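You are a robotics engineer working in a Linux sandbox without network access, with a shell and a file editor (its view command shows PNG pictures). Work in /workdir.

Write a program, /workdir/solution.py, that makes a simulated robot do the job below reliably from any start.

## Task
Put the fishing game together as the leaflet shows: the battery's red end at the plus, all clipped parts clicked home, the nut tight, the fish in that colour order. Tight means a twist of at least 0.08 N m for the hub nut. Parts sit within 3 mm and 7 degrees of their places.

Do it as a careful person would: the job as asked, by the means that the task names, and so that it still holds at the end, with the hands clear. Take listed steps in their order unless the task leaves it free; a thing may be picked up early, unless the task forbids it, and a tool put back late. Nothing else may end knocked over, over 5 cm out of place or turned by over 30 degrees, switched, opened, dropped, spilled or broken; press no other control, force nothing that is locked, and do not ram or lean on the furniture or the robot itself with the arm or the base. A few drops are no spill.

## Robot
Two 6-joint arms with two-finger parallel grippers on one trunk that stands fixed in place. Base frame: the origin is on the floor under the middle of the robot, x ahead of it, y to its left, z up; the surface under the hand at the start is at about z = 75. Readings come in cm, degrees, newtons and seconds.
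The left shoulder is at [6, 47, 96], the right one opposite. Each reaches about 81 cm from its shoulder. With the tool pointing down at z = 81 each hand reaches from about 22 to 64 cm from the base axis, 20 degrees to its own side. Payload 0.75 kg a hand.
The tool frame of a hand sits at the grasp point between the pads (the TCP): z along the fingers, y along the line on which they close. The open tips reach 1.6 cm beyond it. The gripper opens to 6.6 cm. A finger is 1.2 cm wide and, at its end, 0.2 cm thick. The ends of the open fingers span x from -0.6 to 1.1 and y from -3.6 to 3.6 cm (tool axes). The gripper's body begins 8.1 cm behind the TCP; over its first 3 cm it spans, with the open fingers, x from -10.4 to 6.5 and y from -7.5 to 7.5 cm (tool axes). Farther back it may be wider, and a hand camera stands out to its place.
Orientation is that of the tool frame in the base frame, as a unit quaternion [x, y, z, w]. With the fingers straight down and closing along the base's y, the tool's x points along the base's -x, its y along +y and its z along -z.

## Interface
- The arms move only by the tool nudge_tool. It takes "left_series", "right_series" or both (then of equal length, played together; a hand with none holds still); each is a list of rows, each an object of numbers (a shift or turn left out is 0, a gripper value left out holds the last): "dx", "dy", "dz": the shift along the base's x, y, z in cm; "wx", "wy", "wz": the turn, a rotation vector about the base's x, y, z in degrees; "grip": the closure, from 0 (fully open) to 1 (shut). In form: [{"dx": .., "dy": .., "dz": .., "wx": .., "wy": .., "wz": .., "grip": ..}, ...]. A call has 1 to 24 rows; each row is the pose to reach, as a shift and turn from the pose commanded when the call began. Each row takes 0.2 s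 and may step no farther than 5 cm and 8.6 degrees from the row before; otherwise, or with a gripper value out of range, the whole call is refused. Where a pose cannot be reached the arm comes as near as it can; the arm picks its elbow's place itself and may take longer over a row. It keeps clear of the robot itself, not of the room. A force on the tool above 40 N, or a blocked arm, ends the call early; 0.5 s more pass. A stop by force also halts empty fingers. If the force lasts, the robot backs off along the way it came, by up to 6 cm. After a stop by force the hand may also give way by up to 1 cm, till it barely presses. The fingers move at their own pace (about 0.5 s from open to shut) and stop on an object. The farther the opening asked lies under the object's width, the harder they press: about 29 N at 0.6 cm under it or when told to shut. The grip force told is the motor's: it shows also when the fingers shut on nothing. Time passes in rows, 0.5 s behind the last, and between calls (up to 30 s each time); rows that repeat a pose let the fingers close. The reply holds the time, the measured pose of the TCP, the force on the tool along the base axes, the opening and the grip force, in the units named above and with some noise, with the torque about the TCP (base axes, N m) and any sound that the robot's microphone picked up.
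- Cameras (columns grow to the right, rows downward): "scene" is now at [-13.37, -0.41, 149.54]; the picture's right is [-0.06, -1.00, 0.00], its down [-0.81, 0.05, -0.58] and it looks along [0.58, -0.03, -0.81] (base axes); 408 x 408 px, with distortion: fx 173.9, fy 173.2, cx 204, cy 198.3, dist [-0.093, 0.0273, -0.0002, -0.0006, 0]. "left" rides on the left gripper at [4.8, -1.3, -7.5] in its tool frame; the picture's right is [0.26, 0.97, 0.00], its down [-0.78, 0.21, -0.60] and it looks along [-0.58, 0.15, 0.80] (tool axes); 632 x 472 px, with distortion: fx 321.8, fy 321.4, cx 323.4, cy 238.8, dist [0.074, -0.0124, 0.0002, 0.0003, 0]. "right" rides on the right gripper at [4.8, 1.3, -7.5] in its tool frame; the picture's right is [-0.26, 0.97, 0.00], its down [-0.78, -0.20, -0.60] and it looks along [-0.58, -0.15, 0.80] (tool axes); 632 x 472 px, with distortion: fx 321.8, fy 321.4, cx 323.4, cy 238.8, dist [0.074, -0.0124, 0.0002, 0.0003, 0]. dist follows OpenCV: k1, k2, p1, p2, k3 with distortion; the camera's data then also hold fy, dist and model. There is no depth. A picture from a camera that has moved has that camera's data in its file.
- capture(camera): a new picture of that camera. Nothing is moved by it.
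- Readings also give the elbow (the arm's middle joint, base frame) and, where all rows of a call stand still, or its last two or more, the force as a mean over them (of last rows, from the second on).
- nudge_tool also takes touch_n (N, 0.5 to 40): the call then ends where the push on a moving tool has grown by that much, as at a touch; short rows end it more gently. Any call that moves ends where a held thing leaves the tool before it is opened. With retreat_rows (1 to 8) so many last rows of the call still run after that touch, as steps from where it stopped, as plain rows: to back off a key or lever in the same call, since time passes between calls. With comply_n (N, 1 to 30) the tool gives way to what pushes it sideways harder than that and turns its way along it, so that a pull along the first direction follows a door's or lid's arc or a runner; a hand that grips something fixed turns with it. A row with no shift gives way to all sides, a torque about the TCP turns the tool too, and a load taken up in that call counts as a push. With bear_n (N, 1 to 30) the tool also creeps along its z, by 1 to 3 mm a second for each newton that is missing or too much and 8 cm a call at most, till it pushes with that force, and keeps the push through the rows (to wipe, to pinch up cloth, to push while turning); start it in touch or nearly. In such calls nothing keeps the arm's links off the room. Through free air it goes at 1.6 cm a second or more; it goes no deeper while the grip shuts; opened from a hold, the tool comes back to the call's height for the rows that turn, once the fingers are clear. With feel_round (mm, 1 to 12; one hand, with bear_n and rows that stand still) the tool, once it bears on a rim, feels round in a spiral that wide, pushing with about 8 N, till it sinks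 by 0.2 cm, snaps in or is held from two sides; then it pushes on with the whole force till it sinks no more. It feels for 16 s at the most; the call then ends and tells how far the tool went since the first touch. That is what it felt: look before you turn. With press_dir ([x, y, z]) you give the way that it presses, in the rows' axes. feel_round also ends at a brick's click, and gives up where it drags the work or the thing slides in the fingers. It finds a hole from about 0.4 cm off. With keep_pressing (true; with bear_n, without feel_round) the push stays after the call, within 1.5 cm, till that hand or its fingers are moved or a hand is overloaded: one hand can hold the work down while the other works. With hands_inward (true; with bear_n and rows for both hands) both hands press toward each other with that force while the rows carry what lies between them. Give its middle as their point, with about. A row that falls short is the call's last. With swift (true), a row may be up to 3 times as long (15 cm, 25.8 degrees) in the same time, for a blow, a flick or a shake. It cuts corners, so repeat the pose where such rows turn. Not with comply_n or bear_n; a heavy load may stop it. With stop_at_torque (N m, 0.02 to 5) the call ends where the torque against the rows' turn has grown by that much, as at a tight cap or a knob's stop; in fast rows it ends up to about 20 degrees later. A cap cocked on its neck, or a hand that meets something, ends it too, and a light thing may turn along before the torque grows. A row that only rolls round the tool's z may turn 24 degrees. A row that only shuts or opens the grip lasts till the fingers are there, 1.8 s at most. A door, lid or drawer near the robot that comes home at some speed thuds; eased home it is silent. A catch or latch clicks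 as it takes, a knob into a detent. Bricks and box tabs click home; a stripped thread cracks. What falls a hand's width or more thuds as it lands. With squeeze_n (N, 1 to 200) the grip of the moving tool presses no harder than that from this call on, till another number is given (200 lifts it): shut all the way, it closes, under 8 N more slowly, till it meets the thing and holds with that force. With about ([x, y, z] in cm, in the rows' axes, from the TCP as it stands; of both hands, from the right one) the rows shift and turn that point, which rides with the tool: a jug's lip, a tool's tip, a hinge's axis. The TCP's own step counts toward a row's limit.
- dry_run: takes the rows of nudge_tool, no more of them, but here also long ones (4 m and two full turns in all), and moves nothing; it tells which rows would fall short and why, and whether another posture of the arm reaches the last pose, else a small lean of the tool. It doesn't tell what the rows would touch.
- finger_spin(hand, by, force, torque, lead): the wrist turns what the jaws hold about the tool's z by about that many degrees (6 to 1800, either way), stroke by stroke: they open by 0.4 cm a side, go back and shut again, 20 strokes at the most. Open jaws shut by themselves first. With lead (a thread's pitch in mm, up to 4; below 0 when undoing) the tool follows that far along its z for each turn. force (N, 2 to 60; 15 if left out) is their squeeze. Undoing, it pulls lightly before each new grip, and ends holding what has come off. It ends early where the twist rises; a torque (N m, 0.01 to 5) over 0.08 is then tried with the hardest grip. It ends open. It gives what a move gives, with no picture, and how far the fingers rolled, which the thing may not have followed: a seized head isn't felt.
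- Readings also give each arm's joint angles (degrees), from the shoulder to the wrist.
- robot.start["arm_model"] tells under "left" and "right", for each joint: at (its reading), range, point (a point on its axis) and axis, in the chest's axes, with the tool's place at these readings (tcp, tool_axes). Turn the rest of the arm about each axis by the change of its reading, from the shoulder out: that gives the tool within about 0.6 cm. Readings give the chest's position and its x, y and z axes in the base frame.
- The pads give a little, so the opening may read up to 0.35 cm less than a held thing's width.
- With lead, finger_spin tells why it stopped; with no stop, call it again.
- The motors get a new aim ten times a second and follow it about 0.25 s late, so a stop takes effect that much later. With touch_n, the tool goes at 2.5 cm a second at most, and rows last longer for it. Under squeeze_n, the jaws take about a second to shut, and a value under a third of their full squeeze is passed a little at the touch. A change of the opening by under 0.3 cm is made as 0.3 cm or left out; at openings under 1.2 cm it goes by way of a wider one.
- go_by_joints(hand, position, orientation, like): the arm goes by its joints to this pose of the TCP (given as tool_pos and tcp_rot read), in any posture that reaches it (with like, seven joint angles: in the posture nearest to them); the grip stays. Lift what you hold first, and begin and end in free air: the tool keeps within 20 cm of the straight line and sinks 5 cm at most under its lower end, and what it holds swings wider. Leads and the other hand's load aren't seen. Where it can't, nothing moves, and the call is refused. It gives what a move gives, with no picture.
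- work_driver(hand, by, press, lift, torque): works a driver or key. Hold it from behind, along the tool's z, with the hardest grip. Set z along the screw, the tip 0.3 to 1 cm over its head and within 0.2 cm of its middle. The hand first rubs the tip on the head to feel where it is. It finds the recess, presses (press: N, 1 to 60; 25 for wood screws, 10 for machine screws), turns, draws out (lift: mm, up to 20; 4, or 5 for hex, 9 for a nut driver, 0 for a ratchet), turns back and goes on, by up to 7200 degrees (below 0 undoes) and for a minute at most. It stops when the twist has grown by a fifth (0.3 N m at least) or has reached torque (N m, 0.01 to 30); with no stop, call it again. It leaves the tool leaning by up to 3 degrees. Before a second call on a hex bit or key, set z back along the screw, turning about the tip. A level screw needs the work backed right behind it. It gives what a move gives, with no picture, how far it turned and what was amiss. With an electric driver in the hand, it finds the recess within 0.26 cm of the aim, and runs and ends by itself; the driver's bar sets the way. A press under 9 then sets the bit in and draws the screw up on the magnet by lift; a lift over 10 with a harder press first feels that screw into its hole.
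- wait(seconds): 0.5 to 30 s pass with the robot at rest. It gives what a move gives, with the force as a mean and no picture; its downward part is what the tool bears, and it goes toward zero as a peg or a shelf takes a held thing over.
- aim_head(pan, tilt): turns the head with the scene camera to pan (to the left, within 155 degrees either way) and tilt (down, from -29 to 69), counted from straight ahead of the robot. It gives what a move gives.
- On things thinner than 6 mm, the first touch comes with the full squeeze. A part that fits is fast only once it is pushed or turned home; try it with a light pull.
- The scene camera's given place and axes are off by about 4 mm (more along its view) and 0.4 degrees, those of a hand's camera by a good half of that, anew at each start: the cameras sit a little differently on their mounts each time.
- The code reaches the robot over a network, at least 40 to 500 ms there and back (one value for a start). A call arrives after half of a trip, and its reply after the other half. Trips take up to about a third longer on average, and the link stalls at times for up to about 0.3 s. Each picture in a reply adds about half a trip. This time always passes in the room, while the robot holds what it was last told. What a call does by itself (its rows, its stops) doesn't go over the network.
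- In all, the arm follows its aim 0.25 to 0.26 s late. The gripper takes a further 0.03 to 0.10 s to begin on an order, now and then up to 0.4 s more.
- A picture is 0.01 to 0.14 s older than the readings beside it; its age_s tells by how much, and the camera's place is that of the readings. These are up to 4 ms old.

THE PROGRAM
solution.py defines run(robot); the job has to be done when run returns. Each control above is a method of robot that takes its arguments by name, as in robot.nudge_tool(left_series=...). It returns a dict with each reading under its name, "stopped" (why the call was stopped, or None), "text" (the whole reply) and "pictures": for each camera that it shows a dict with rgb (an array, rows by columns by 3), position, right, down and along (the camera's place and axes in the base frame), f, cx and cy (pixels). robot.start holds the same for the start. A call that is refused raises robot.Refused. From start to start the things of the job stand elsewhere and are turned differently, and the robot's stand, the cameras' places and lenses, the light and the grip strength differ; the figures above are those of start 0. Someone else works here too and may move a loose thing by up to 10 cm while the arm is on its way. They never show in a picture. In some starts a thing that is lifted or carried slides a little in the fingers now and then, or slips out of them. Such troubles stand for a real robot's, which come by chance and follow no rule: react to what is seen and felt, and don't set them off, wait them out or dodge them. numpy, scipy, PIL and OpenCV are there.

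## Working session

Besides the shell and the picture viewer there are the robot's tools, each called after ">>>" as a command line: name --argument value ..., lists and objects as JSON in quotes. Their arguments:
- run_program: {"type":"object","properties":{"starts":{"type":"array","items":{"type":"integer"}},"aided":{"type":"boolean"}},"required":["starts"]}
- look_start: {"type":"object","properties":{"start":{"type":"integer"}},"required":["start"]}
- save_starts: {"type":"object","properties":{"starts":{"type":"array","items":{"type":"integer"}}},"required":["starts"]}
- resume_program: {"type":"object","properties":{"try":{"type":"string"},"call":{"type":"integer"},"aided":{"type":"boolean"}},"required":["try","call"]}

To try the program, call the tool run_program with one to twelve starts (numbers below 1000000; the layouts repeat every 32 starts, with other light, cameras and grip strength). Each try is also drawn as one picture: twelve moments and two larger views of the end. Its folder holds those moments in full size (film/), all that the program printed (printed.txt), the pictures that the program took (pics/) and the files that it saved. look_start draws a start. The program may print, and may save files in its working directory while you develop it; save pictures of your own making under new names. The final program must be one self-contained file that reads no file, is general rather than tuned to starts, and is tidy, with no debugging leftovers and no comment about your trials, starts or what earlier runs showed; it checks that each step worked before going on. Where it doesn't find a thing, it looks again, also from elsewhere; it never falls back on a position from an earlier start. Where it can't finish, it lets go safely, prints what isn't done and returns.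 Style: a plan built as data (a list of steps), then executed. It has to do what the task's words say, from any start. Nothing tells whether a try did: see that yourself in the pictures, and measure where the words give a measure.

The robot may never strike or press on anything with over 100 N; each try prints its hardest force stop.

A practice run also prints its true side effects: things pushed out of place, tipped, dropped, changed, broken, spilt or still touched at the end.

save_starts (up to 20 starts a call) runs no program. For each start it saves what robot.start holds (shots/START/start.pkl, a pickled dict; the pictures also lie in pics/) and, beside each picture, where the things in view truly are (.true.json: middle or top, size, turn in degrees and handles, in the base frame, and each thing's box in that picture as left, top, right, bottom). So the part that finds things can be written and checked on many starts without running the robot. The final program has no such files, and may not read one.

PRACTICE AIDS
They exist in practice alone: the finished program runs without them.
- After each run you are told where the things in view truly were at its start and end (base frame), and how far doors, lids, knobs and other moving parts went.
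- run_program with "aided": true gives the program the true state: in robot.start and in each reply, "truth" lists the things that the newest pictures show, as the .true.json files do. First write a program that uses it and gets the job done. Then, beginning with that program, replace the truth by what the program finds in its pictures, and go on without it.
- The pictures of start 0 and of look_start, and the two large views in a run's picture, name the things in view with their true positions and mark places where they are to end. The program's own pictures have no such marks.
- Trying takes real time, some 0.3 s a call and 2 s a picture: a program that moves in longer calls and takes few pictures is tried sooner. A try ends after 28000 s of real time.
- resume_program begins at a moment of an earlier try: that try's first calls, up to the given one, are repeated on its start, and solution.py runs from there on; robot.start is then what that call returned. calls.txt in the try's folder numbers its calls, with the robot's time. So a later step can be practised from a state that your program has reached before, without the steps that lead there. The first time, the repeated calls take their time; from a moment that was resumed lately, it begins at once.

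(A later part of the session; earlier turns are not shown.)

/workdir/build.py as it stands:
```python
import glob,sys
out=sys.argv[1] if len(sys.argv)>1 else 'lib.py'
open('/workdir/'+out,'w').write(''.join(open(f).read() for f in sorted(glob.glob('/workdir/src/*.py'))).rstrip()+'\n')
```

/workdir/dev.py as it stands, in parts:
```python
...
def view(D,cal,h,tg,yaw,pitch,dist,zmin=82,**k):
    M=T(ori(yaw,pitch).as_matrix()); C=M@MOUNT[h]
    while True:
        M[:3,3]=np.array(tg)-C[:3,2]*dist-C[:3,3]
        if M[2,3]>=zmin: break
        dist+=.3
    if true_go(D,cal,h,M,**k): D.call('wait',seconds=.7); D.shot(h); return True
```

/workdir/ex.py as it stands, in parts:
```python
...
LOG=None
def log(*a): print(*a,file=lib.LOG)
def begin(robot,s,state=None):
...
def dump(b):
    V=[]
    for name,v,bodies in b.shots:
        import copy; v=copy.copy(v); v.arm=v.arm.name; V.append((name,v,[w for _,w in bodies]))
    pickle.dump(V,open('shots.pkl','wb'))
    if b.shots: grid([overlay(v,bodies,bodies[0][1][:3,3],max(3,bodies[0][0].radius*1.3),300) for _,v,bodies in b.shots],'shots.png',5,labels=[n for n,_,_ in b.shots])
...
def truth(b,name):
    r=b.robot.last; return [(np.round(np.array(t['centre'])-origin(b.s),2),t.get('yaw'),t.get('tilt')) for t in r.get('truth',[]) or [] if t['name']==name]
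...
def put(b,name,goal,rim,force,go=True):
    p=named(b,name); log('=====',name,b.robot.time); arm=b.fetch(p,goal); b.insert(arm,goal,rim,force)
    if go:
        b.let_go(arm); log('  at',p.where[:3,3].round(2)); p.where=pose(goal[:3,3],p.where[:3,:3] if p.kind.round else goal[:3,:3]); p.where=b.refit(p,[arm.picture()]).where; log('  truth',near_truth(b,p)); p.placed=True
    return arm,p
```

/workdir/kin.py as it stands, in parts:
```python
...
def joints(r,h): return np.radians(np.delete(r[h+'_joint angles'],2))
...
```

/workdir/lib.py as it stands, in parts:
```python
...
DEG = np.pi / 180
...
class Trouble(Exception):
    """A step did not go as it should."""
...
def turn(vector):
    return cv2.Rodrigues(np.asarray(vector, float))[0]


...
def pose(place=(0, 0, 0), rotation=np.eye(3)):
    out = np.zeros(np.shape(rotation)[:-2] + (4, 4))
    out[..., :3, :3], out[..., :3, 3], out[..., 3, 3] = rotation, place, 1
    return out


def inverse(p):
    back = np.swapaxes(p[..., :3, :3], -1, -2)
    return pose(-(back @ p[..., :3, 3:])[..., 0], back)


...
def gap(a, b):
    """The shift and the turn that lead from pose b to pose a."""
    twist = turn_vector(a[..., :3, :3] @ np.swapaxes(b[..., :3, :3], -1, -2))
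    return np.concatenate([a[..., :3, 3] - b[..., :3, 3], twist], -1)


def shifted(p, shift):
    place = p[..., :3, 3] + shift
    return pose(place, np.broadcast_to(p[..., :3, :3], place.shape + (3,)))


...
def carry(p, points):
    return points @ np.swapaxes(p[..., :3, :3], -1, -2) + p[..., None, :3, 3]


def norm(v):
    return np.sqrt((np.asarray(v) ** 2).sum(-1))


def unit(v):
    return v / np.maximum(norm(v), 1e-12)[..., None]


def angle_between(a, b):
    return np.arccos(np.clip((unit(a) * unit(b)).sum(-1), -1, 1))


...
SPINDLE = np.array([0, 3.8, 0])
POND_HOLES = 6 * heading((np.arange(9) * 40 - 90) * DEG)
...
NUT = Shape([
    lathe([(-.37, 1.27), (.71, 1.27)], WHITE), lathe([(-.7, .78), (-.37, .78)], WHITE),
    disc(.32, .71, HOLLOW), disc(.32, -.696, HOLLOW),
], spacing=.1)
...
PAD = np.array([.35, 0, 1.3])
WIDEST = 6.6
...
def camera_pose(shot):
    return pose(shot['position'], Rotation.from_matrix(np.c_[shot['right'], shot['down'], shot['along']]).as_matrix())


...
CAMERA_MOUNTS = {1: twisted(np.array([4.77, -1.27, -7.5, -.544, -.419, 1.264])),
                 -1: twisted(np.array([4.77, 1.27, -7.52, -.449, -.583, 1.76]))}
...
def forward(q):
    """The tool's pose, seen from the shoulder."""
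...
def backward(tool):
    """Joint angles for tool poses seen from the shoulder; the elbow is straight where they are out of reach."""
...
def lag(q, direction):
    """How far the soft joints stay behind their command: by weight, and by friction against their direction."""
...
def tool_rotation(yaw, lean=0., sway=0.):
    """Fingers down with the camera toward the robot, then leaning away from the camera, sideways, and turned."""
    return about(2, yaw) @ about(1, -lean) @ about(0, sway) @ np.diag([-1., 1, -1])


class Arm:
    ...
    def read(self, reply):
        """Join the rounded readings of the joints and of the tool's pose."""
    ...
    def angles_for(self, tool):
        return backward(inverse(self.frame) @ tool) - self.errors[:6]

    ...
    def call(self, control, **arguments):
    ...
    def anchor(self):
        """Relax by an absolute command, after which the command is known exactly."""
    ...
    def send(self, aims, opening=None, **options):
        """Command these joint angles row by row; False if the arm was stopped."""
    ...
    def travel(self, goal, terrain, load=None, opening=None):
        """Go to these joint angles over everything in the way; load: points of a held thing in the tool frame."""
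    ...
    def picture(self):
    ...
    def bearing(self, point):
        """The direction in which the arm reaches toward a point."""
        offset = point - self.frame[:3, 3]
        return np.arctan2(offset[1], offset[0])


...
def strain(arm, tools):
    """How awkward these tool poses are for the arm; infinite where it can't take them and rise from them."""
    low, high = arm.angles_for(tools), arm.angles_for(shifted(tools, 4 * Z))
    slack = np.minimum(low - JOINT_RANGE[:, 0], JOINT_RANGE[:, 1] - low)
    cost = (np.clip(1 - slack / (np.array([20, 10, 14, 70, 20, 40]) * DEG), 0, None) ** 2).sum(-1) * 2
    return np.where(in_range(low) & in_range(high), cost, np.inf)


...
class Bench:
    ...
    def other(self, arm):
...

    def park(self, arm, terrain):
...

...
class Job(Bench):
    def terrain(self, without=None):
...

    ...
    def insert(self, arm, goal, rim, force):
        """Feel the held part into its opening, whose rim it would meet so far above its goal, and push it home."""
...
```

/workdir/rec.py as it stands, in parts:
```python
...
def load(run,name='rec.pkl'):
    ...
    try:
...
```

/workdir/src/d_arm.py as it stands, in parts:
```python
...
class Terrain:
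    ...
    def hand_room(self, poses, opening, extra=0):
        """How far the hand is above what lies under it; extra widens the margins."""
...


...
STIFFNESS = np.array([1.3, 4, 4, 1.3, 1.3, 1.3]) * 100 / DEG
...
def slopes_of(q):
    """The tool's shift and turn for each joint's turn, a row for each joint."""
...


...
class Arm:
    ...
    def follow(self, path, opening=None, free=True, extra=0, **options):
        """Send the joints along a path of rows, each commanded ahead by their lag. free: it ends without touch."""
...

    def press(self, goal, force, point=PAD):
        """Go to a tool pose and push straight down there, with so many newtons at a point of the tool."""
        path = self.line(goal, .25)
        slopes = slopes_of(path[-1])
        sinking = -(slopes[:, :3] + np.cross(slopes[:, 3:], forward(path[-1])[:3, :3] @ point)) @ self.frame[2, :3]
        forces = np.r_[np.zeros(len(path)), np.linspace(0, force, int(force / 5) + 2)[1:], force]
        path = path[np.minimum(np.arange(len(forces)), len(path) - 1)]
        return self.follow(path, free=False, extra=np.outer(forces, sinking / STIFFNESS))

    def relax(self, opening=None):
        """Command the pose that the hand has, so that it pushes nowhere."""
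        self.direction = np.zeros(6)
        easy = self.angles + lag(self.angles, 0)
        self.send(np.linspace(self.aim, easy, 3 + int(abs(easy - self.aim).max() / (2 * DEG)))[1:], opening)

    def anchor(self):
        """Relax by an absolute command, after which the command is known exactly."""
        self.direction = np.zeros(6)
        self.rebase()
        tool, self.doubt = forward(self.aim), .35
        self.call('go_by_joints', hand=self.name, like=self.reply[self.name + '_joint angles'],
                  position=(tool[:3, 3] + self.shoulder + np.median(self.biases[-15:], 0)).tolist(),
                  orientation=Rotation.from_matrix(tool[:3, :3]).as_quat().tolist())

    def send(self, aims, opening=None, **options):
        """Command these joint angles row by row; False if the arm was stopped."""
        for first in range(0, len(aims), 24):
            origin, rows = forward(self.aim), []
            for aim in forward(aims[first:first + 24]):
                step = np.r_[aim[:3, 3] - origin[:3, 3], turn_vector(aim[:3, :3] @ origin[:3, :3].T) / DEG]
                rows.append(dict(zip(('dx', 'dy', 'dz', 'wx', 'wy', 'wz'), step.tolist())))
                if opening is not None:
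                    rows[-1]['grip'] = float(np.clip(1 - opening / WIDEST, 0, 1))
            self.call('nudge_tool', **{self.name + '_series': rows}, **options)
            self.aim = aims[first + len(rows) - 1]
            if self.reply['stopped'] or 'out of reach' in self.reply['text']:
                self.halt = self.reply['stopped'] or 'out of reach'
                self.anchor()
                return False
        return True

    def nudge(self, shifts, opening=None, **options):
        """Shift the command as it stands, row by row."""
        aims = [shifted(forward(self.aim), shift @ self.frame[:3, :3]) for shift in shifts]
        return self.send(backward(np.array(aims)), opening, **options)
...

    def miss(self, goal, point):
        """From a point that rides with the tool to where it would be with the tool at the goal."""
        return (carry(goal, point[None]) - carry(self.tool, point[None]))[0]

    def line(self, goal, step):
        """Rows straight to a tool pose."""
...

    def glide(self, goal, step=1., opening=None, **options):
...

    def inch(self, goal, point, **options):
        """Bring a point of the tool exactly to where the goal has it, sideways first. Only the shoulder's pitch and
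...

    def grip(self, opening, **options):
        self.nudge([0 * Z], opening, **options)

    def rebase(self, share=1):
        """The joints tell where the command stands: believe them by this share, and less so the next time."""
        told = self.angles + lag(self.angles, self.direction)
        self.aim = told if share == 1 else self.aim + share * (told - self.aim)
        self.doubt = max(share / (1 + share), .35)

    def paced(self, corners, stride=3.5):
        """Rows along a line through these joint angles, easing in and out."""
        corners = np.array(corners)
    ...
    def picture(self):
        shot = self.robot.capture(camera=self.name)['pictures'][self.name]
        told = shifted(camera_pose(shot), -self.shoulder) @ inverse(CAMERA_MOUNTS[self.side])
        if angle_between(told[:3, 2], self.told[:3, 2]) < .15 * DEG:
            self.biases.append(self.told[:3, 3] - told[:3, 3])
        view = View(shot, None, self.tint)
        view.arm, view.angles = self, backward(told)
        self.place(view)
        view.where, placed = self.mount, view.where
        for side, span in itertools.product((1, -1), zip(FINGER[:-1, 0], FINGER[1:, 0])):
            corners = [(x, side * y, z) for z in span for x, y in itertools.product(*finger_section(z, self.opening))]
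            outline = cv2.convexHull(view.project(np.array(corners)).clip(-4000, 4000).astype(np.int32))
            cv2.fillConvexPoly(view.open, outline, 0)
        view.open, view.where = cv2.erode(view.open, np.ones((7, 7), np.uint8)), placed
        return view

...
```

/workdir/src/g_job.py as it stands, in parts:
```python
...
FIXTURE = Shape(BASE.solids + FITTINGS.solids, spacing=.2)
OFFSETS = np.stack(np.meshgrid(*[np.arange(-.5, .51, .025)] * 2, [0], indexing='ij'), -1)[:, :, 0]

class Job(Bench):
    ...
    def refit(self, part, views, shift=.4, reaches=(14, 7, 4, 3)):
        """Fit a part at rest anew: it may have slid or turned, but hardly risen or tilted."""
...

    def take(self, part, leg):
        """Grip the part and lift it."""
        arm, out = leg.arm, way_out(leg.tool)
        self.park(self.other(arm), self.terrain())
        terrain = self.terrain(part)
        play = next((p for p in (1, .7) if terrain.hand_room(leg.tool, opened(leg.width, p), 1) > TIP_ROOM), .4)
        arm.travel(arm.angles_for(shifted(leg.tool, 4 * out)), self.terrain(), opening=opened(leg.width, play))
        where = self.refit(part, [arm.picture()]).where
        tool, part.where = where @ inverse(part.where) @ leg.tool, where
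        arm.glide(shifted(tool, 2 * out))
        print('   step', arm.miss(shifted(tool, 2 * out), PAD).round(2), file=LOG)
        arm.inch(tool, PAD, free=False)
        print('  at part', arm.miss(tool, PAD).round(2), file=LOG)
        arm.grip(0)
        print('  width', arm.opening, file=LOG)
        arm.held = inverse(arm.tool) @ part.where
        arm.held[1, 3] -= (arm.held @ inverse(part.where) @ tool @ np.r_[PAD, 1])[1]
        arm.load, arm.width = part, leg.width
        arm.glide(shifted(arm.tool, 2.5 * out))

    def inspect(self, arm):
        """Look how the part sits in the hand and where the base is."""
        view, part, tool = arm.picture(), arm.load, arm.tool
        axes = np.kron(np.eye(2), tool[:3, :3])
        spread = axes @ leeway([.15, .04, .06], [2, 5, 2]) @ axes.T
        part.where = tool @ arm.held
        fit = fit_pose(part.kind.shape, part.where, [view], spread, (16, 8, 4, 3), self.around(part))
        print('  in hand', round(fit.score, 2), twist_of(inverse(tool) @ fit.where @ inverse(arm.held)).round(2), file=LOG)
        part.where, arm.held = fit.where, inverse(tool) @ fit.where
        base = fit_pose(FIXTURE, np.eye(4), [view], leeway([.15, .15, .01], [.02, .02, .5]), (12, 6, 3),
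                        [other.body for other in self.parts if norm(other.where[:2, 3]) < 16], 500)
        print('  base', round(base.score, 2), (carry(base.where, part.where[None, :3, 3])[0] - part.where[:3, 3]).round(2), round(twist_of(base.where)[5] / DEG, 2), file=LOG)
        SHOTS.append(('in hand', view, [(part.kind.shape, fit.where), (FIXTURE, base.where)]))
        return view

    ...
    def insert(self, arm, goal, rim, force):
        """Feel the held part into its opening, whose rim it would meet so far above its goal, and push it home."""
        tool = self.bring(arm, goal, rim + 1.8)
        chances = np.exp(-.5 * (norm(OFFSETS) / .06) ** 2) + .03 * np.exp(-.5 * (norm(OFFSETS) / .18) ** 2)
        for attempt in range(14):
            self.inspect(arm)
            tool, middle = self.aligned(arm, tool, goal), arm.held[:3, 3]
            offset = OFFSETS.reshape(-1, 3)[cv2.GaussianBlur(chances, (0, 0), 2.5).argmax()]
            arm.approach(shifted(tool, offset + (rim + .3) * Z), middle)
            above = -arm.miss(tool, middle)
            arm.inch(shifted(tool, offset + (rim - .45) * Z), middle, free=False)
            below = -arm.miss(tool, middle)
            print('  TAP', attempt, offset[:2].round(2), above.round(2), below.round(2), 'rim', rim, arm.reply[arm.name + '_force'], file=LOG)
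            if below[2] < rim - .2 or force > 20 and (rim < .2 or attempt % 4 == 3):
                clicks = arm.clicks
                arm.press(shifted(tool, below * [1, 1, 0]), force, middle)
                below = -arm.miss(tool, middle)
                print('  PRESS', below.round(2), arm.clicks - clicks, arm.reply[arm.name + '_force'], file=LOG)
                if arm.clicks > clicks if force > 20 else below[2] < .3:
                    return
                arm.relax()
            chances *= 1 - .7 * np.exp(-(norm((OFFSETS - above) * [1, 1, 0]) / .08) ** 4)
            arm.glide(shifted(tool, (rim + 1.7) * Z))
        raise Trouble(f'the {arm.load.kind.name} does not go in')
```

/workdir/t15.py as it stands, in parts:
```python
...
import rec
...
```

```bash
cd /workdir && cat > chain.py <<'E'
"""true command chain against measured joints"""
from tools import *
import rec
def chain(run,name):
    L=rec.load(run); side=1 if name=='left' else -1; sh=np.array([6,47*side,96.]); cmd=None; out=[]
    class A(Arm):
        def __init__(s): s.name=name; s.side=side; s.shoulder=sh; s.biases=[np.zeros(3)]
    a=A(); prev=None
    for i,(n,k,r) in enumerate(L):
        if n=='capture' and name in r['pictures'] and prev is not None:
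            told=shifted(camera_pose(r['pictures'][name]),-sh)@inverse(CAMERA_MOUNTS[side]); a.biases.append(a.told[:3,3]-told[:3,3])
        if name+'_width' in r: a.read(r); prev=1
    bias=np.median(a.biases,0); a.biases=[bias]; prev=None
    for i,(n,k,r) in enumerate(L):
        if name+'_width' not in r: continue
        a.read(r)
        if n=='go_by_joints' and k['hand']==name: cmd=pose(np.array(k['position'])-sh-bias,Rotation.from_quat(k['orientation']).as_matrix()); rows=0
        elif n=='nudge_tool' and name+'_series' in k and cmd is not None:
            w=k[name+'_series'][-1]; rows=len(k[name+'_series']); cmd=pose(cmd[:3,3]+[w['dx'],w['dy'],w['dz']],turn(np.radians([w['wx'],w['wy'],w['wz']]))@cmd[:3,:3])
        else: continue
        q=a.angles; qc=backward(cmd)
        out.append((i,rows,q,qc,r))
    return out
if __name__=='__main__':
    C=chain(sys.argv[1],sys.argv[2]); a,b=int(sys.argv[3]),int(sys.argv[4]); np.set_printoptions(precision=2,floatmode='fixed',sign=' ')
    for (i0,_,q0,c0,_),(i,rows,q,qc,r) in zip(C,C[1:]):
        if a<=i<=b: print(i,rows,'dq',((q-q0)/DEG).clip(-9,9),'e',(qc-q-lag(q,0))/DEG,'fr1 %.2f'%((lag(q,1)-lag(q,0))[1]/DEG),r[sys.argv[2]+'_force'])
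E
python3 chain.py 026_start10 left 3 62
```

```text
3 15 dq [-9.00  9.00  1.90  0.60 -9.00 -9.00] e [-0.27  0.90  0.18  0.03 -0.15 -0.32] fr1 0.61 [-1.8, 0.0, 1.6]
5 3 dq [-0.00  2.09  0.74  0.13 -3.09 -0.21] e [-0.35  1.01  0.33  0.12 -0.20 -0.37] fr1 0.61 [1.1, 0.2, 3.5]
6 9 dq [-0.00  2.77  0.07 -0.02 -2.41  0.20] e [-0.02  1.01 -0.15  0.02  0.19 -0.44] fr1 0.62 [-1.0, 1.2, 2.6]
7 1 dq [ 0.03  0.04 -0.02 -0.08  0.07 -0.11] e [-0.05  0.97 -0.13  0.10  0.12 -0.33] fr1 0.62 [-3.9, 3.9, 2.8]
8 3 dq [-0.01 -2.52 -0.77 -0.01  3.53  0.01] e [-0.03 -0.73 -0.42  0.08  0.07 -0.35] fr1 0.61 [0.3, -0.7, -6.8]
9 10 dq [-9.00  9.00 -9.00 -0.12  9.00 -9.00] e [-0.02  0.06  1.89 -0.04 -0.80 -0.15] fr1 0.80 [0.9, -2.2, 2.3]
11 2 dq [-1.14  4.03 -6.62  4.14  5.71 -0.48] e [-0.36  0.48  0.58  0.28 -0.61 -0.54] fr1 0.81 [-9.3, 16.4, -1.4]
12 3 dq [-0.02  0.02  1.28 -0.33 -1.26 -0.32] e [ 0.04  1.01 -0.57  0.10  0.50 -0.18] fr1 0.81 [-6.0, 8.5, -1.1]
13 1 dq [ 0.01 -0.02  0.43  0.10 -0.57  0.24] e [ 0.02  0.84 -0.17  0.26  0.29  0.22] fr1 0.81 [-0.5, 0.8, -0.3]
14 3 dq [-0.04  0.20  0.72  0.11 -0.78 -0.32] e [ 0.07  1.21 -0.61  0.16  0.49 -0.23] fr1 0.81 [-8.0, 10.2, -1.2]
15 18 dq [-0.11  0.97  4.30  0.48 -5.66 -0.61] e [-0.20  1.98  0.71  0.01 -0.09 -0.22] fr1 0.81 [2.1, -2.5, 11.3]
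16 3 dq [-0.03 -0.07  0.05  0.00  0.23  0.03] e [ 0.06  0.03  0.03  0.13 -0.17 -0.07] fr1 0.81 [-3.7, 4.9, -2.4]
17 6 dq [-0.02 -1.18 -7.30 -0.02  8.93  0.69] e [ 0.36  0.78 -0.74 -0.11  0.23  0.45] fr1 0.81 [-9.3, 13.1, -2.6]
19 1 dq [-0.03 -2.02  4.44  0.42 -3.54 -0.45] e [-0.42 -1.00  0.46  0.37 -0.17 -0.51] fr1 0.80 [10.7, -17.2, -0.5]
20 2 dq [-0.20 -0.13  0.83 -0.09 -0.58 -0.35] e [ 0.18  1.13 -0.80 -0.13  0.23 -0.07] fr1 0.80 [-8.1, 13.7, -2.1]
21 2 dq [ 0.04  0.22 -0.04  0.62 -0.46  0.17] e [ 0.01  0.95 -0.20 -0.13 -0.02  0.27] fr1 0.80 [-2.8, 3.7, 0.6]
22 4 dq [ 0.01  0.29  0.73 -0.27 -1.27 -0.38] e [ 0.03  1.46 -0.96 -0.23  0.86 -0.08] fr1 0.80 [1.8, -3.4, 2.1]
23 19 dq [ 0.07  1.71  3.73 -0.13 -5.40 -0.49] e [ 0.31  1.89  0.18 -0.05  0.20 -0.06] fr1 0.80 [-7.9, 10.1, 7.0]
24 2 dq [ 0.02  0.13 -0.28 -0.11  0.18  0.02] e [ 0.01 -0.09  0.10  0.09 -0.14 -0.00] fr1 0.80 [0.4, -0.8, -0.6]
25 1 dq [-0.00  0.00  0.16  0.08 -0.05 -0.01] e [ 0.01 -0.09 -0.06  0.00 -0.09  0.01] fr1 0.80 [-2.4, 2.6, -1.8]
26 4 dq [-0.03 -0.52 -6.97 -0.31  7.36  0.71] e [-0.31 -0.97  0.18  0.15 -0.31  0.17] fr1 0.81 [1.1, -1.2, -4.0]
28 24 dq [ 1.80 -9.00  9.00 -3.71 -9.00  9.00] e [ 0.28 -0.60  0.46 -0.42  0.04  0.81] fr1 0.63 [4.6, -8.3, -3.2]
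29 5 dq [ 0.27 -5.09  9.00 -0.71 -5.83  9.00] e [ 0.33 -0.41  0.31 -0.42  0.08  0.93] fr1 0.58 [4.9, -8.6, -2.2]
31 3 dq [ 0.13  2.17  0.87 -0.49 -3.19  1.00] e [ 0.34  0.85  0.38 -0.22 -0.01  0.41] fr1 0.58 [-0.1, -1.7, 2.4]
32 9 dq [ 0.07  2.95 -0.01 -0.10 -2.06  0.00] e [-0.01  0.81 -0.04  0.09 -0.14 -0.32] fr1 0.59 [-2.1, 3.9, 2.0]
33 1 dq [-0.01  0.03 -0.03 -0.11 -0.27 -0.01] e [-0.00  0.78 -0.01  0.20  0.14 -0.31] fr1 0.59 [-0.4, 0.8, 2.2]
34 3 dq [-0.05 -3.16 -0.51 -0.09  3.55  0.00] e [ 0.08 -0.42 -0.48  0.03  0.32 -0.17] fr1 0.58 [0.8, 0.0, -5.2]
35 9 dq [-1.02  9.00 -9.00  0.21  9.00 -9.00] e [-0.32  0.59  1.05  0.08 -0.36 -0.40] fr1 0.79 [-0.5, 3.4, 1.8]
37 2 dq [ 0.45 -0.44  2.72 -1.19 -2.80  0.63] e [ 0.27 -1.09  0.83 -0.23 -0.12  0.29] fr1 0.79 [10.3, -16.3, -2.2]
38 1 dq [-0.01 -0.10  0.38 -0.12 -0.42 -0.15] e [ 0.04  1.00 -0.04 -0.24  0.27 -0.18] fr1 0.79 [-0.5, 0.1, 1.8]
39 2 dq [-0.01  0.15  0.09 -0.01 -0.27  0.28] e [ 0.04  1.08  0.11 -0.20  0.18  0.23] fr1 0.79 [-1.9, 3.3, 2.8]
40 4 dq [ 0.02  0.33  0.72  0.12 -0.94 -0.28] e [ 0.01  1.56 -0.56 -0.09  0.65 -0.21] fr1 0.79 [1.3, -0.7, 2.6]
41 2 dq [-0.03 -1.03 -1.32  0.02  2.73 -0.12] e [-0.28 -0.65 -0.58 -0.04  0.15 -0.20] fr1 0.79 [3.0, -2.6, -4.7]
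43 2 dq [-0.20  0.46 -0.05  0.50 -0.39 -0.25] e [-0.25  1.23 -0.49  0.06  0.05 -0.14] fr1 0.79 [-3.8, 7.3, 1.1]
44 3 dq [-0.01  0.60  0.10  0.10 -0.31  0.28] e [ 0.03  1.08 -0.14  0.02 -0.00  0.28] fr1 0.79 [-4.1, 5.2, 1.8]
45 2 dq [ 0.01  0.29 -0.02  0.00 -0.31 -0.10] e [ 0.02  1.06 -0.06  0.05  0.02 -0.34] fr1 0.79 [-2.5, 5.2, 1.7]
46 4 dq [-0.03  1.01 -0.30  0.11 -0.29 -0.39] e [ 0.05  0.84  0.21 -0.04 -0.12  0.05] fr1 0.80 [-8.8, 13.2, 1.1]
47 3 dq [ 0.07 -0.65  1.24 -0.23 -1.31  0.69] e [ 0.29 -0.16  0.77 -0.05 -0.05  0.04] fr1 0.79 [8.6, -15.9, 1.5]
48 2 dq [-0.01 -0.01  0.01  0.04  0.22 -0.00] e [ 0.03  0.27 -0.08 -0.11 -0.13  0.04] fr1 0.79 [-7.7, 13.7, -3.8]
49 1 dq [-0.00 -0.03 -0.15 -0.14 -0.34  0.01] e [ 0.03  0.31  0.07  0.04  0.21  0.03] fr1 0.79 [4.1, -8.1, 0.5]
50 4 dq [-0.06 -1.76 -3.70  0.11  5.64 -0.32] e [ 0.06 -0.30 -1.50 -0.18  0.79 -0.11] fr1 0.79 [1.1, -1.1, -5.5]
52 24 dq [-0.11 -0.33  1.87  0.84 -1.85 -9.00] e [-0.26 -0.80  0.43  0.08  0.04 -0.41] fr1 0.79 [10.1, -16.3, -0.9]
53 12 dq [-0.12 -0.35  0.83  0.68 -0.71 -9.00] e [-0.28 -0.34 -0.07  0.06  0.47 -0.32] fr1 0.79 [8.7, -13.1, -0.5]
54 3 dq [ 0.24  1.51  1.93 -0.15 -3.02  0.22] e [ 0.09  1.00  0.25 -0.05  0.19  0.13] fr1 0.79 [0.8, -1.2, 2.2]
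55 3 dq [-0.01  0.42  0.04 -0.43 -0.47  0.30] e [-0.08  1.14 -0.05 -0.04  0.25 -0.02] fr1 0.79 [-1.4, 0.9, 1.8]
56 1 dq [ 0.02  0.42 -0.04 -0.04  0.05  0.07] e [-0.10  0.73 -0.02  0.01  0.20 -0.10] fr1 0.79 [-2.4, 4.7, 0.5]
57 20 dq [-0.03 -0.33  0.96  0.22 -1.04  9.00] e [-0.06  0.27  0.62 -0.12 -0.15  0.38] fr1 0.79 [4.3, -7.5, 3.4]
58 20 dq [ 0.16  0.51 -0.77 -0.53  0.72  9.00] e [ 0.18  1.17 -0.15 -0.03  0.30  0.64] fr1 0.79 [-7.1, 11.5, 1.5]
59 2 dq [ 0.02  0.01 -0.03 -0.17  0.07  0.25] e [ 0.01  0.09  0.23 -0.08 -0.14 -0.26] fr1 0.79 [1.9, -2.3, 5.8]
60 1 dq [ 0.00 -0.07  0.13  0.01 -0.08 -0.07] e [ 0.00  0.16  0.10 -0.09 -0.06 -0.19] fr1 0.79 [-3.4, 4.7, -1.4]
62 24 dq [-0.50 -1.76 -0.22  1.12  0.78 -9.00] e [-0.23 -0.65  0.23  0.06 -0.00 -0.48] fr1 0.79 [8.7, -13.6, -1.4]
```

```bash
cd /workdir && python3 t15.py 026_start10 1 | grep -A1 capture | grep pond | head -5; python3 -c "
import cv2
im=cv2.imread('runs/026_start10/shots.png'); cv2.imwrite('v/a.png',im[:300,:1200])"
```

```text
      [('pond turntable', [4.0, 25.5, 2.8], 0), ('hub nut', [-7.7, 17.6, 2.1], 0)]
      [('pond turntable', [-0.2, 3.5, 10.0], 0), ('hub nut', [-7.7, 17.6, 2.1], 0)]
      [('pond turntable', [-0.1, 3.9, 10.1], 2), ('hub nut', [-7.7, 17.6, 2.1], 0)]
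      [('pond turntable', [0.0, 3.8, 5.0], 0), ('hub nut', [-7.7, 17.6, 2.1], 0)]
      [('pond turntable', [0.0, 3.8, 5.0], 0), ('hub nut', [-7.7, 17.6, 2.1], 0)]
```

View /workdir/v/a.png

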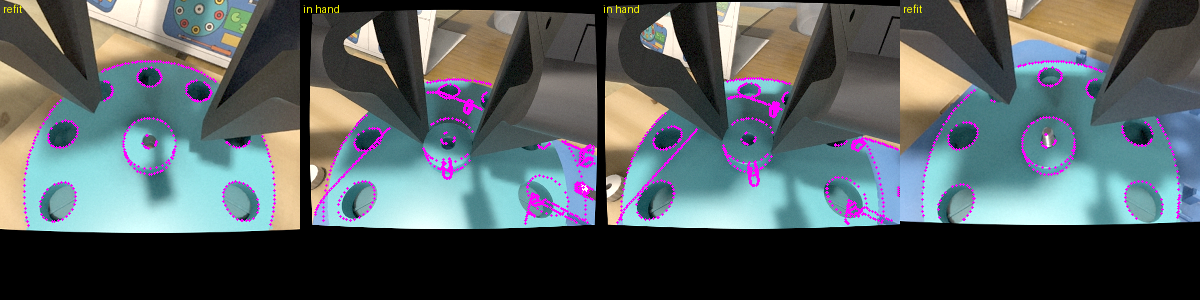

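```bash
cd /workdir
cat > solution.py <<'E'
import sys; sys.path.insert(0,'/workdir')
from ex import *
def run(robot):
    b=begin(robot,10); R,L=b.arms; arm=L
    tool=pose((0,1,13),tool_rotation(arm.bearing(SPINDLE))); arm.travel(arm.angles_for(tool),b.terrain()); arm.picture(); arm.anchor()
    home=forward(arm.aim); out=unit(home[:3,3]*[1,1,0]); log(np.degrees(arm.aim))
    def rep(tag):
        arm.call('wait',seconds=.5); log(tag,((arm.aim-arm.angles-lag(arm.angles,0))/DEG).round(2),arm.reply['time'])
    for mode in ('plain','dither .5','dither .3','dither .15','roll','joints','slow'):
        for r in (-1,0,-1,0):
            goal=shifted(home,r*out); a=forward(arm.aim); rows=[shifted(a,(goal-a)[:3,3]*k/3) for k in (1,2,3)]
            if mode=='joints':
                arm.aim=backward(goal); arm.call('go_by_joints',hand='left',like=arm.reply['left_joint angles'],position=(goal[:3,3]+arm.shoulder+np.median(arm.biases[-15:],0)).tolist(),orientation=Rotation.from_matrix(goal[:3,:3]).as_quat().tolist())
            else:
                q=backward(np.array(rows+[goal]*4))
                if mode.startswith('dither'): q[2:6,5]+=float(mode.split()[1])*DEG*np.array([1,-1,1,-1])
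                if mode=='roll': q[:,5]+=np.array([1,2,3,2.25,1.5,.75,0])*DEG
                arm.send(q if mode!='plain' else q[:3])
            rep(f'{mode} {r}')
E
```

```text
(no output)
```

>>> resume_program --try "013_start10" --call 57 --aided true

```text
start 10: the program ran to its end; ended at 212 s after 61 calls; force stops 0; side effects: none; picture: runs/027_start10/film.png
truly, at the start (base frame, cm): pond turntable middle [40.3, 20.5, 77.8], turned -90.0 degrees; red fish middle [42.9, -29.6, 78.1], turned -90.0 degrees; yellow fish middle [38.5, -24.0, 78.1], turned -90.0 degrees; white fish middle [47.3, -29.6, 78.1], turned -90.0 degrees; red fish middle [38.5, -35.2, 78.1], turned -90.0 degrees; yellow fish middle [42.9, -35.2, 78.1], turned -90.0 degrees; white fish middle [38.5, -29.6, 78.1], turned -90.0 degrees; red fish middle [47.3, -24.0, 78.1], turned -90.0 degrees; yellow fish middle [55.8, -37.2, 76.7], turned 167.0 degrees; white fish middle [42.9, -24.0, 78.1], turned -90.0 degrees; game battery middle [26.3, 20.0, 77.6], turned -90.0 degrees; geared motor middle [43.5, -43.8, 76.3], turned 178.0 degrees; drive cog middle [22.6, 27.7, 77.0], turned -131.0 degrees; motor housing middle [32.5, -34.0, 77.4], turned -90.0 degrees; hub nut middle [28.6, 12.6, 77.1], turned -124.0 degrees; fishing rod middle [26.3, -30.0, 77.5], turned -90.0 degrees
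truly, at the end (base frame, cm): pond turntable middle [40.3, 20.5, 77.8], turned -90.0 degrees; red fish middle [42.9, -29.6, 78.1], turned -90.0 degrees; yellow fish middle [38.5, -24.0, 78.1], turned -90.0 degrees; white fish middle [47.3, -29.6, 78.1], turned -90.0 degrees; red fish middle [38.5, -35.2, 78.1], turned -90.0 degrees; yellow fish middle [42.9, -35.2, 78.1], turned -90.0 degrees; white fish middle [38.5, -29.6, 78.1], turned -90.0 degrees; red fish middle [47.3, -24.0, 78.1], turned -90.0 degrees; yellow fish middle [55.8, -37.2, 76.7], turned 167.0 degrees; white fish middle [42.9, -24.0, 78.1], turned -90.0 degrees; game battery middle [26.3, 20.0, 77.6], turned -90.0 degrees; geared motor middle [43.5, -43.8, 76.3], turned 178.0 degrees; drive cog middle [22.6, 27.7, 77.0], turned -131.0 degrees; motor housing middle [32.5, -34.0, 77.4], turned -90.0 degrees; hub nut middle [28.6, 12.6, 77.1], turned -124.0 degrees; fishing rod middle [26.3, -30.0, 77.5], turned -90.0 degrees
```

```bash
cd /workdir && cat runs/027_start10/log.txt | cut -c1-170
```

```text
[-59.913  65.175  12.186   1.341 100.229  -2.961]
plain -1 [-0.02 -0.23 -0.68  0.1   0.45 -0.11] 123.5
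plain 0 [-0.02  3.75 -6.01  0.1   2.96  0.03] 126.2
plain -1 [-0.04 -0.09 -0.94  0.1   0.58 -0.08] 128.9
plain 0 [-0.02  2.92 -4.28  0.1   2.05  0.02] 131.6
dither .5 -1 [-0.02 -0.79  0.67 -0.1  -0.66  0.14] 135.0
dither .5 0 [ 0.01  2.24 -4.65 -0.1   2.55  0.03] 138.5
dither .5 -1 [-0.01 -0.26 -0.55  0.    0.3   0.1 ] 142.0
dither .5 0 [-0.02  0.77 -2.34  0.24  1.05  0.24] 145.6
dither .3 -1 [-0.01 -1.05  0.95  0.   -0.44 -0.01] 149.1
dither .3 0 [ 0.01  2.17 -2.88 -0.01  1.23  0.12] 152.6
dither .3 -1 [-0.01 -0.45 -0.15  0.    0.09 -0.01] 156.0
dither .3 0 [ 0.    1.91 -2.32 -0.01  0.95  0.11] 159.4
dither .15 -1 [ 0.02 -0.77  0.43 -0.02 -0.16  0.  ] 162.9
dither .15 0 [ 0.02  2.17 -2.77 -0.06  1.27  0.12] 166.4
dither .15 -1 [ 0.04 -0.71  0.35 -0.08 -0.16  0.01] 169.9
dither .15 0 [ 0.03  1.86 -2.23 -0.04  0.91  0.12] 173.3
roll -1 [ 0.01 -0.41 -0.17 -0.2   0.04 -0.19] 176.7
roll 0 [ 0.02  2.02 -2.47 -0.06  1.17 -0.55] 180.2
roll -1 [ 0.04 -0.66  0.37  0.01 -0.01 -0.39] 183.7
roll 0 [ 0.03  0.   -1.23 -0.1   0.75 -0.27] 187.3
joints -1 [ 0.03 -0.36 -0.45 -0.12  0.5  -0.4 ] 189.8
joints 0 [ 0.04  1.82 -2.06 -0.06  0.82 -0.16] 192.4
joints -1 [ 0.04 -0.92  0.67 -0.1  -0.33 -0.18] 195.0
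joints 0 [ 0.05  1.25 -0.9  -0.06  0.25 -0.08] 197.6
slow -1 [ 0.02 -0.23 -0.55 -0.09  0.3  -0.18] 201.1
slow 0 [ 0.03  1.34 -1.1  -0.06  0.44  0.01] 204.5
slow -1 [ 0.02 -0.57 -0.07 -0.08  0.07 -0.18] 207.9
slow 0 [ 0.04  1.07 -0.51 -0.06  0.13  0.01] 211.4
```

```bash
cd /workdir && sed -i 's/pose((0,1,13)/pose((0,3.8,10)/; s/for mode in (.*):/for mode in ("plain","dither .5","slow","dither .3","plain","dither .15","roll","joints","plain"):/' solution.py
```

```text
(no output)
```

>>> resume_program --try "013_start10" --call 57 --aided true

```text
start 10: the program ran to its end; ended at 232 s after 77 calls; force stops 0; side effects: none; picture: runs/028_start10/film.png
truly, at the start (base frame, cm): pond turntable middle [40.3, 20.5, 77.8], turned -90.0 degrees; red fish middle [42.9, -29.6, 78.1], turned -90.0 degrees; yellow fish middle [38.5, -24.0, 78.1], turned -90.0 degrees; white fish middle [47.3, -29.6, 78.1], turned -90.0 degrees; red fish middle [38.5, -35.2, 78.1], turned -90.0 degrees; yellow fish middle [42.9, -35.2, 78.1], turned -90.0 degrees; white fish middle [38.5, -29.6, 78.1], turned -90.0 degrees; red fish middle [47.3, -24.0, 78.1], turned -90.0 degrees; yellow fish middle [55.8, -37.2, 76.7], turned 167.0 degrees; white fish middle [42.9, -24.0, 78.1], turned -90.0 degrees; game battery middle [26.3, 20.0, 77.6], turned -90.0 degrees; geared motor middle [43.5, -43.8, 76.3], turned 178.0 degrees; drive cog middle [22.6, 27.7, 77.0], turned -131.0 degrees; motor housing middle [32.5, -34.0, 77.4], turned -90.0 degrees; hub nut middle [28.6, 12.6, 77.1], turned -124.0 degrees; fishing rod middle [26.3, -30.0, 77.5], turned -90.0 degrees
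truly, at the end (base frame, cm): pond turntable middle [40.3, 20.5, 77.8], turned -90.0 degrees; red fish middle [42.9, -29.6, 78.1], turned -90.0 degrees; yellow fish middle [38.5, -24.0, 78.1], turned -90.0 degrees; white fish middle [47.3, -29.6, 78.1], turned -90.0 degrees; red fish middle [38.5, -35.2, 78.1], turned -90.0 degrees; yellow fish middle [42.9, -35.2, 78.1], turned -90.0 degrees; white fish middle [38.5, -29.6, 78.1], turned -90.0 degrees; red fish middle [47.3, -24.0, 78.1], turned -90.0 degrees; yellow fish middle [55.8, -37.2, 76.7], turned 167.0 degrees; white fish middle [42.9, -24.0, 78.1], turned -90.0 degrees; game battery middle [26.3, 20.0, 77.6], turned -90.0 degrees; geared motor middle [43.5, -43.8, 76.3], turned 178.0 degrees; drive cog middle [22.6, 27.7, 77.0], turned -131.0 degrees; motor housing middle [32.5, -34.0, 77.4], turned -90.0 degrees; hub nut middle [28.6, 12.6, 77.1], turned -124.0 degrees; fishing rod middle [26.3, -30.0, 77.5], turned -90.0 degrees
```

```bash
cd /workdir && cat runs/028_start10/log.txt | cut -c1-170
```

```text
[-58.245  51.014  45.79    1.11   80.995  -1.628]
plain -1 [ 0.02 -0.46 -0.07 -0.06  0.17  0.01] 123.3
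plain 0 [ 0.01  1.24 -0.93 -0.02  0.38 -0.03] 125.9
plain -1 [ 0.   -0.52  0.12 -0.    0.04 -0.  ] 128.6
plain 0 [ 0.02  1.09 -0.64 -0.01  0.28  0.01] 131.3
dither .5 -1 [ 0.04 -0.84  0.81 -0.08 -0.66  0.21] 134.7
dither .5 0 [ 0.04  0.94 -0.33  0.    0.22  0.08] 138.2
dither .5 -1 [ 0.01 -0.41 -0.16 -0.11  0.29  0.11] 141.8
dither .5 0 [ 0.05  0.59  0.33 -0.11 -0.55  0.18] 145.2
slow -1 [ 0.03 -1.    0.9  -0.09 -0.55  0.11] 148.7
slow 0 [ 0.05  0.84 -0.15 -0.1  -0.31  0.19] 152.2
slow -1 [ 0.02 -0.89  0.7  -0.09 -0.46  0.1 ] 155.6
slow 0 [ 0.05  0.71  0.06 -0.12 -0.42  0.15] 159.1
dither .3 -1 [ 0.05 -0.59  0.21 -0.1   0.07  0.12] 162.5
dither .3 0 [ 0.05  1.2  -0.72 -0.1   0.31  0.16] 166.0
dither .3 -1 [ 0.05 -0.51  0.02 -0.1   0.18  0.12] 169.4
dither .3 0 [ 0.04  1.05 -0.55 -0.09  0.28  0.15] 172.9
plain -1 [ 0.03 -0.58  0.09 -0.11  0.15  0.11] 175.7
plain 0 [ 0.04  0.87 -0.13 -0.08 -0.    0.08] 178.4
plain -1 [ 0.01 -0.85  0.6  -0.06 -0.07  0.1 ] 181.0
plain 0 [ 0.02  0.97 -0.25 -0.09  0.07  0.08] 183.7
dither .15 -1 [ 0.03 -0.35 -0.07 -0.08  0.17  0.11] 187.2
dither .15 0 [ 0.04  1.07 -0.55 -0.08  0.26  0.08] 190.7
dither .15 -1 [ 0.02 -0.55  0.06 -0.08  0.2   0.11] 194.2
dither .15 0 [ 0.02  1.08 -0.52 -0.09  0.2   0.08] 197.7
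roll -1 [ 0.   -0.64  0.38 -0.01  0.01 -0.48] 201.2
roll 0 [ 0.    0.9  -0.22  0.1  -0.01 -0.63] 204.7
roll -1 [ 0.02 -0.65  0.23 -0.09  0.15 -0.24] 208.2
roll 0 [ 0.03  0.65  0.19 -0.12  0.04 -0.32] 211.6
joints -1 [ 0.03 -0.67  0.32 -0.09  0.04 -0.29] 214.0
joints 0 [ 0.01  1.16 -0.74 -0.1   0.32 -0.21] 216.3
joints -1 [ 0.02 -0.64  0.22 -0.1   0.04 -0.3 ] 218.7
joints 0 [ 0.02  1.15 -0.72 -0.1   0.34 -0.21] 221.1
plain -1 [ 0.01 -0.53  0.03 -0.1   0.14 -0.3 ] 223.8
plain 0 [ 0.03  1.08 -0.53 -0.1   0.21 -0.2 ] 226.5
plain -1 [ 0.02 -0.37 -0.2  -0.1   0.23 -0.3 ] 229.2
plain 0 [ 0.02  1.27 -0.85 -0.13  0.3  -0.21] 231.9
```

```bash
cd /workdir && python3 - <<'E'
s=open('src/d_arm.py').read()
a=s.index("    def relax(self"); b=s.index("    def anchor(self")
s=s[:a]+'''    def relax(self, opening=None, **options):
        """Command the pose that the hand has, so that it neither pushes nor creeps."""
        self.direction = np.zeros(6)
        self.send([self.angles + lag(self.angles, 0)], opening, **options)

'''+s[b:]
a=s.index("    def send(self"); b=s.index("    def miss(self")
s=s[:a]+'''    def send(self, aims, opening=None, **options):
        """Command these joint angles row by row; False if the arm was stopped."""
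        corners = np.array([self.aim, *aims])
        steps = gap(forward(corners[1:]), forward(corners[:-1]))
        counts = np.maximum(norm(steps[:, :3]) / 4.5, norm(steps[:, 3:]) / (8 * DEG)).astype(int) + 1
        aims = np.concatenate([np.linspace(a, b, count + 1)[1:] for a, b, count in zip(corners, corners[1:], counts)])
        for first in range(0, len(aims), 24):
            steps = gap(forward(aims[first:first + 24]), forward(self.aim)) / np.repeat([1, DEG], 3)
            rows = [dict(zip(('dx', 'dy', 'dz', 'wx', 'wy', 'wz'), step)) for step in steps.tolist()]
            if opening is not None:
                rows = [dict(row, grip=float(np.clip(1 - opening / WIDEST, 0, 1))) for row in rows]
            self.call('nudge_tool', **{self.name + '_series': rows}, **options)
            self.aim = aims[first + len(rows) - 1]
            if self.reply['stopped'] or 'out of reach' in self.reply['text']:
                self.halt = self.reply['stopped'] or 'out of reach'
                self.anchor()
                return False
        return True

'''+s[b:]
a=s.index("    def grip(self"); b=s.index("    def rebase(self")
s=s[:a]+'''    def grip(self, opening, **options):
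        """Move the fingers while the arm rests."""
        if self.direction.any():
            self.relax(opening, **options)
        self.send([self.aim], opening, **options)

    def twist(self):
        """The torque that the wrist bears about the tool's z, its own friction included."""
        return abs(np.dot(self.reply[self.name + '_torque'], self.told[:3, 2]))

'''+s[b:]
s=s.replace('''    def press(self, goal, force, point=PAD):
        """Go to a tool pose and push straight down there, with so many newtons at a point of the tool."""
        path = self.line(goal, .25)
        slopes = slopes_of(path[-1])
        sinking = -(slopes[:, :3] + np.cross(slopes[:, 3:], forward(path[-1])[:3, :3] @ point)) @ self.frame[2, :3]
        forces = np.r_[np.zeros(len(path)), np.linspace(0, force, int(force / 5) + 2)[1:], force]
        path = path[np.minimum(np.arange(len(forces)), len(path) - 1)]
        return self.follow(path, free=False, extra=np.outer(forces, sinking / STIFFNESS))
''','''    def bend(self, angles, point):
        """How far the command has to lead the joints for each newton straight down at a point of the tool."""
        slopes = slopes_of(angles)
        return -(slopes[:, :3] + np.cross(slopes[:, 3:], forward(angles)[:3, :3] @ point)) @ self.frame[2, :3] / STIFFNESS

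    def press(self, goal, force, point=PAD):
        """Go to a tool pose and push straight down there, with so many newtons at a point of the tool."""
        path = self.line(goal, .25)
        forces = np.r_[np.zeros(len(path)), np.linspace(0, force, int(force / 5) + 2)[1:], force]
        path = path[np.minimum(np.arange(len(forces)), len(path) - 1)]
        return self.follow(path, free=False, extra=np.outer(forces, self.bend(path[-1], point)))
''')
s=s.replace('''        view.arm, view.angles = self, backward(told)
''','''        self.angles = backward(told)
        view.arm, view.angles = self, self.angles
''')
open('src/d_arm.py','w').write(s)

s=open('src/g_job.py').read()
s=s.replace("view, part, tool = arm.picture(), arm.load, arm.tool\n","view = arm.picture()\n        part, tool = arm.load, arm.tool\n")
s=s.replace("""        arm.grip(0)
""","""        arm.grip(0, squeeze_n=200)
""")
s=s.replace("""            below = -arm.miss(tool, middle)
            print('  TAP'""","""            if -arm.miss(tool, middle)[2] > rim - .2 and arm.reply[arm.name + '_force'][2] < 4.5:
                print('  on', -arm.miss(tool, middle).round(2), arm.reply[arm.name + '_force'], file=LOG)
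                arm.send([arm.aim + 4 * arm.bend(arm.angles, middle)])
            below = -arm.miss(tool, middle)
            print('  TAP'""")
s+='''
    def stroke(self, nut):
        """The arm that can turn the nut farthest in one grip, its tool poses clockwise, and where it holds the nut."""
        terrain, best = self.terrain(nut), (0, None)
        for arm, lean in itertools.product(self.arms, (0, 15, -15, 25, -25, 35, -35, 45, -45)):
            rotations = tool_rotation(np.arange(720, 0, -6) * DEG, lean * DEG)
            point = PAD * [lean != 0, 1, 1]
            tools = pose(nut.where[:3, 3] + .3 * Z - rotations @ point, rotations)
            angles = arm.angles_for(tools)
            free = (strain(arm, tools) < 1.2) & (terrain.hand_room(tools, 4, 1) > .3)
            breaks = np.flatnonzero(np.r_[True, ~free[1:] | ~free[:-1] | (abs(np.diff(angles, axis=0)).max(1) > .3), True])
            first = np.diff(breaks).argmax()
            span = 6 * (breaks[first + 1] - breaks[first] - 1)
            if span > 40 and span / (50 + abs(lean)) > best[0]:
                best = span / (50 + abs(lean)), (arm, tools[breaks[first]:breaks[first + 1]], point)
        if best[1] is None:
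            raise Trouble('no arm can turn the nut')
        print('  stroke', best[1][0].name, len(best[1][1]) * 6 - 6, 'tilt', round(angle_between(best[1][1][0][:3, 2], -Z) / DEG), file=LOG)
        return best[1]

    def tighten(self, nut, squeeze=18):
        """Run the nut down in long strokes, then in short ones till the fingers feel it tight twice over."""
        arm, stroke, point = self.stroke(nut)
        self.park(self.other(arm), self.terrain())
        arm.travel(arm.angles_for(shifted(stroke[0], 2.5 * Z)), self.terrain(), opening=4)
        at, turned, twists, tight = 0, 0, [], 0
        while tight < 2:
            if turned > THREAD + 720:
                raise Trouble('the nut does not get tight')
            tools = shifted(stroke, -LEAD * min(turned, THREAD) / 360 * Z)
            if at > len(tools) - 5:
                arm.follow(arm.angles_for(shifted(tools[at::-1], .6 * Z)))
                at = 0
            if at == 0:
                arm.glide(shifted(tools[0], .6 * Z))
            for _ in range(3):
                if norm(arm.miss(tools[at], point) * [1, 1, .5]) > .12:
                    arm.inch(tools[at], point)
            arm.grip(0, squeeze_n=squeeze)
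            print('  grip', arm.miss(tools[at], point).round(2), arm.opening, arm.reply[arm.name + '_grasp_force'], file=LOG)
            rows = min(max((THREAD - 150 - turned) // 6, 7), len(tools) - 1 - at)
            path = arm.angles_for(shifted(tools[at + 1:at + rows + 1], np.outer(np.arange(rows) * -6 * LEAD / 360, Z)))
            arm.follow(path, free=False, extra=(3 if turned < 360 else 0) * np.array([arm.bend(q, point) for q in path]))
            at, turned = at + rows, turned + 6 * rows
            twists.append(arm.twist())
            tight = tight + 1 if turned > THREAD - 150 and twists[-1] > np.median(twists) + .08 else 0
            print('  turned', turned, arm.miss(tools[at], point).round(2), arm.opening, 'twist', round(twists[-1], 2), arm.reply[arm.name + '_force'], arm.reply['time'], [l for l in arm.reply['text'].splitlines() if 'heard' in l], file=LOG)
            arm.grip(4)
            if DEBUG: DEBUG(self, arm, nut)
        arm.glide(shifted(arm.tool, 4 * Z))
'''
s=s.replace("OFFSETS =","LEAD, THREAD = .1, 2160\nOFFSETS =",1)
open('src/g_job.py','w').write(s)
E
python3 build.py && cat > solution.py <<'E'
import sys; sys.path.insert(0,'/workdir')
from ex import *
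def dbg(b,arm,p): arm.picture(); log('      ',truth(b,'hub nut'),truth(b,'pond turntable'))
lib.DEBUG=dbg
def run(robot):
    b=begin(robot,10); R,L=b.arms
    try:
        put(b,'battery',pose((0,-11,2.98),turn(Y*np.pi/2)),0.1,25)
        put(b,'motor',pose((0,-6.8,3.38)),.33,25)
        put(b,'cog',pose((0,-5.36,4.42)),.9,25)
        put(b,'housing',pose((0,-8.82,4.4)),.1,25)
        arm,tt=put(b,'turntable',pose((0,3.8,4.95)),4.05,5)
        arm,p=put(b,'nut',pose((0,3.8,7.7)),.6,3)
        b.tighten(p); p.where[2,3]=7.1
        tt.where=b.refit(tt,[arm.picture()]).where
        for k in range(4):
            put(b,('red','yellow','white')[k%3]+' fish',pose(carry(tt.where,POND_HOLES)[k]*[1,1,0]+Z*5.6),1.2,3)
        for x in (9.2,-9.2):
            put(b,'rod',pose((x,-1.1,4.6),turn(-X*np.pi/2)),.1,25)
    finally: dump(b)
E
```

```text
(no output)
```

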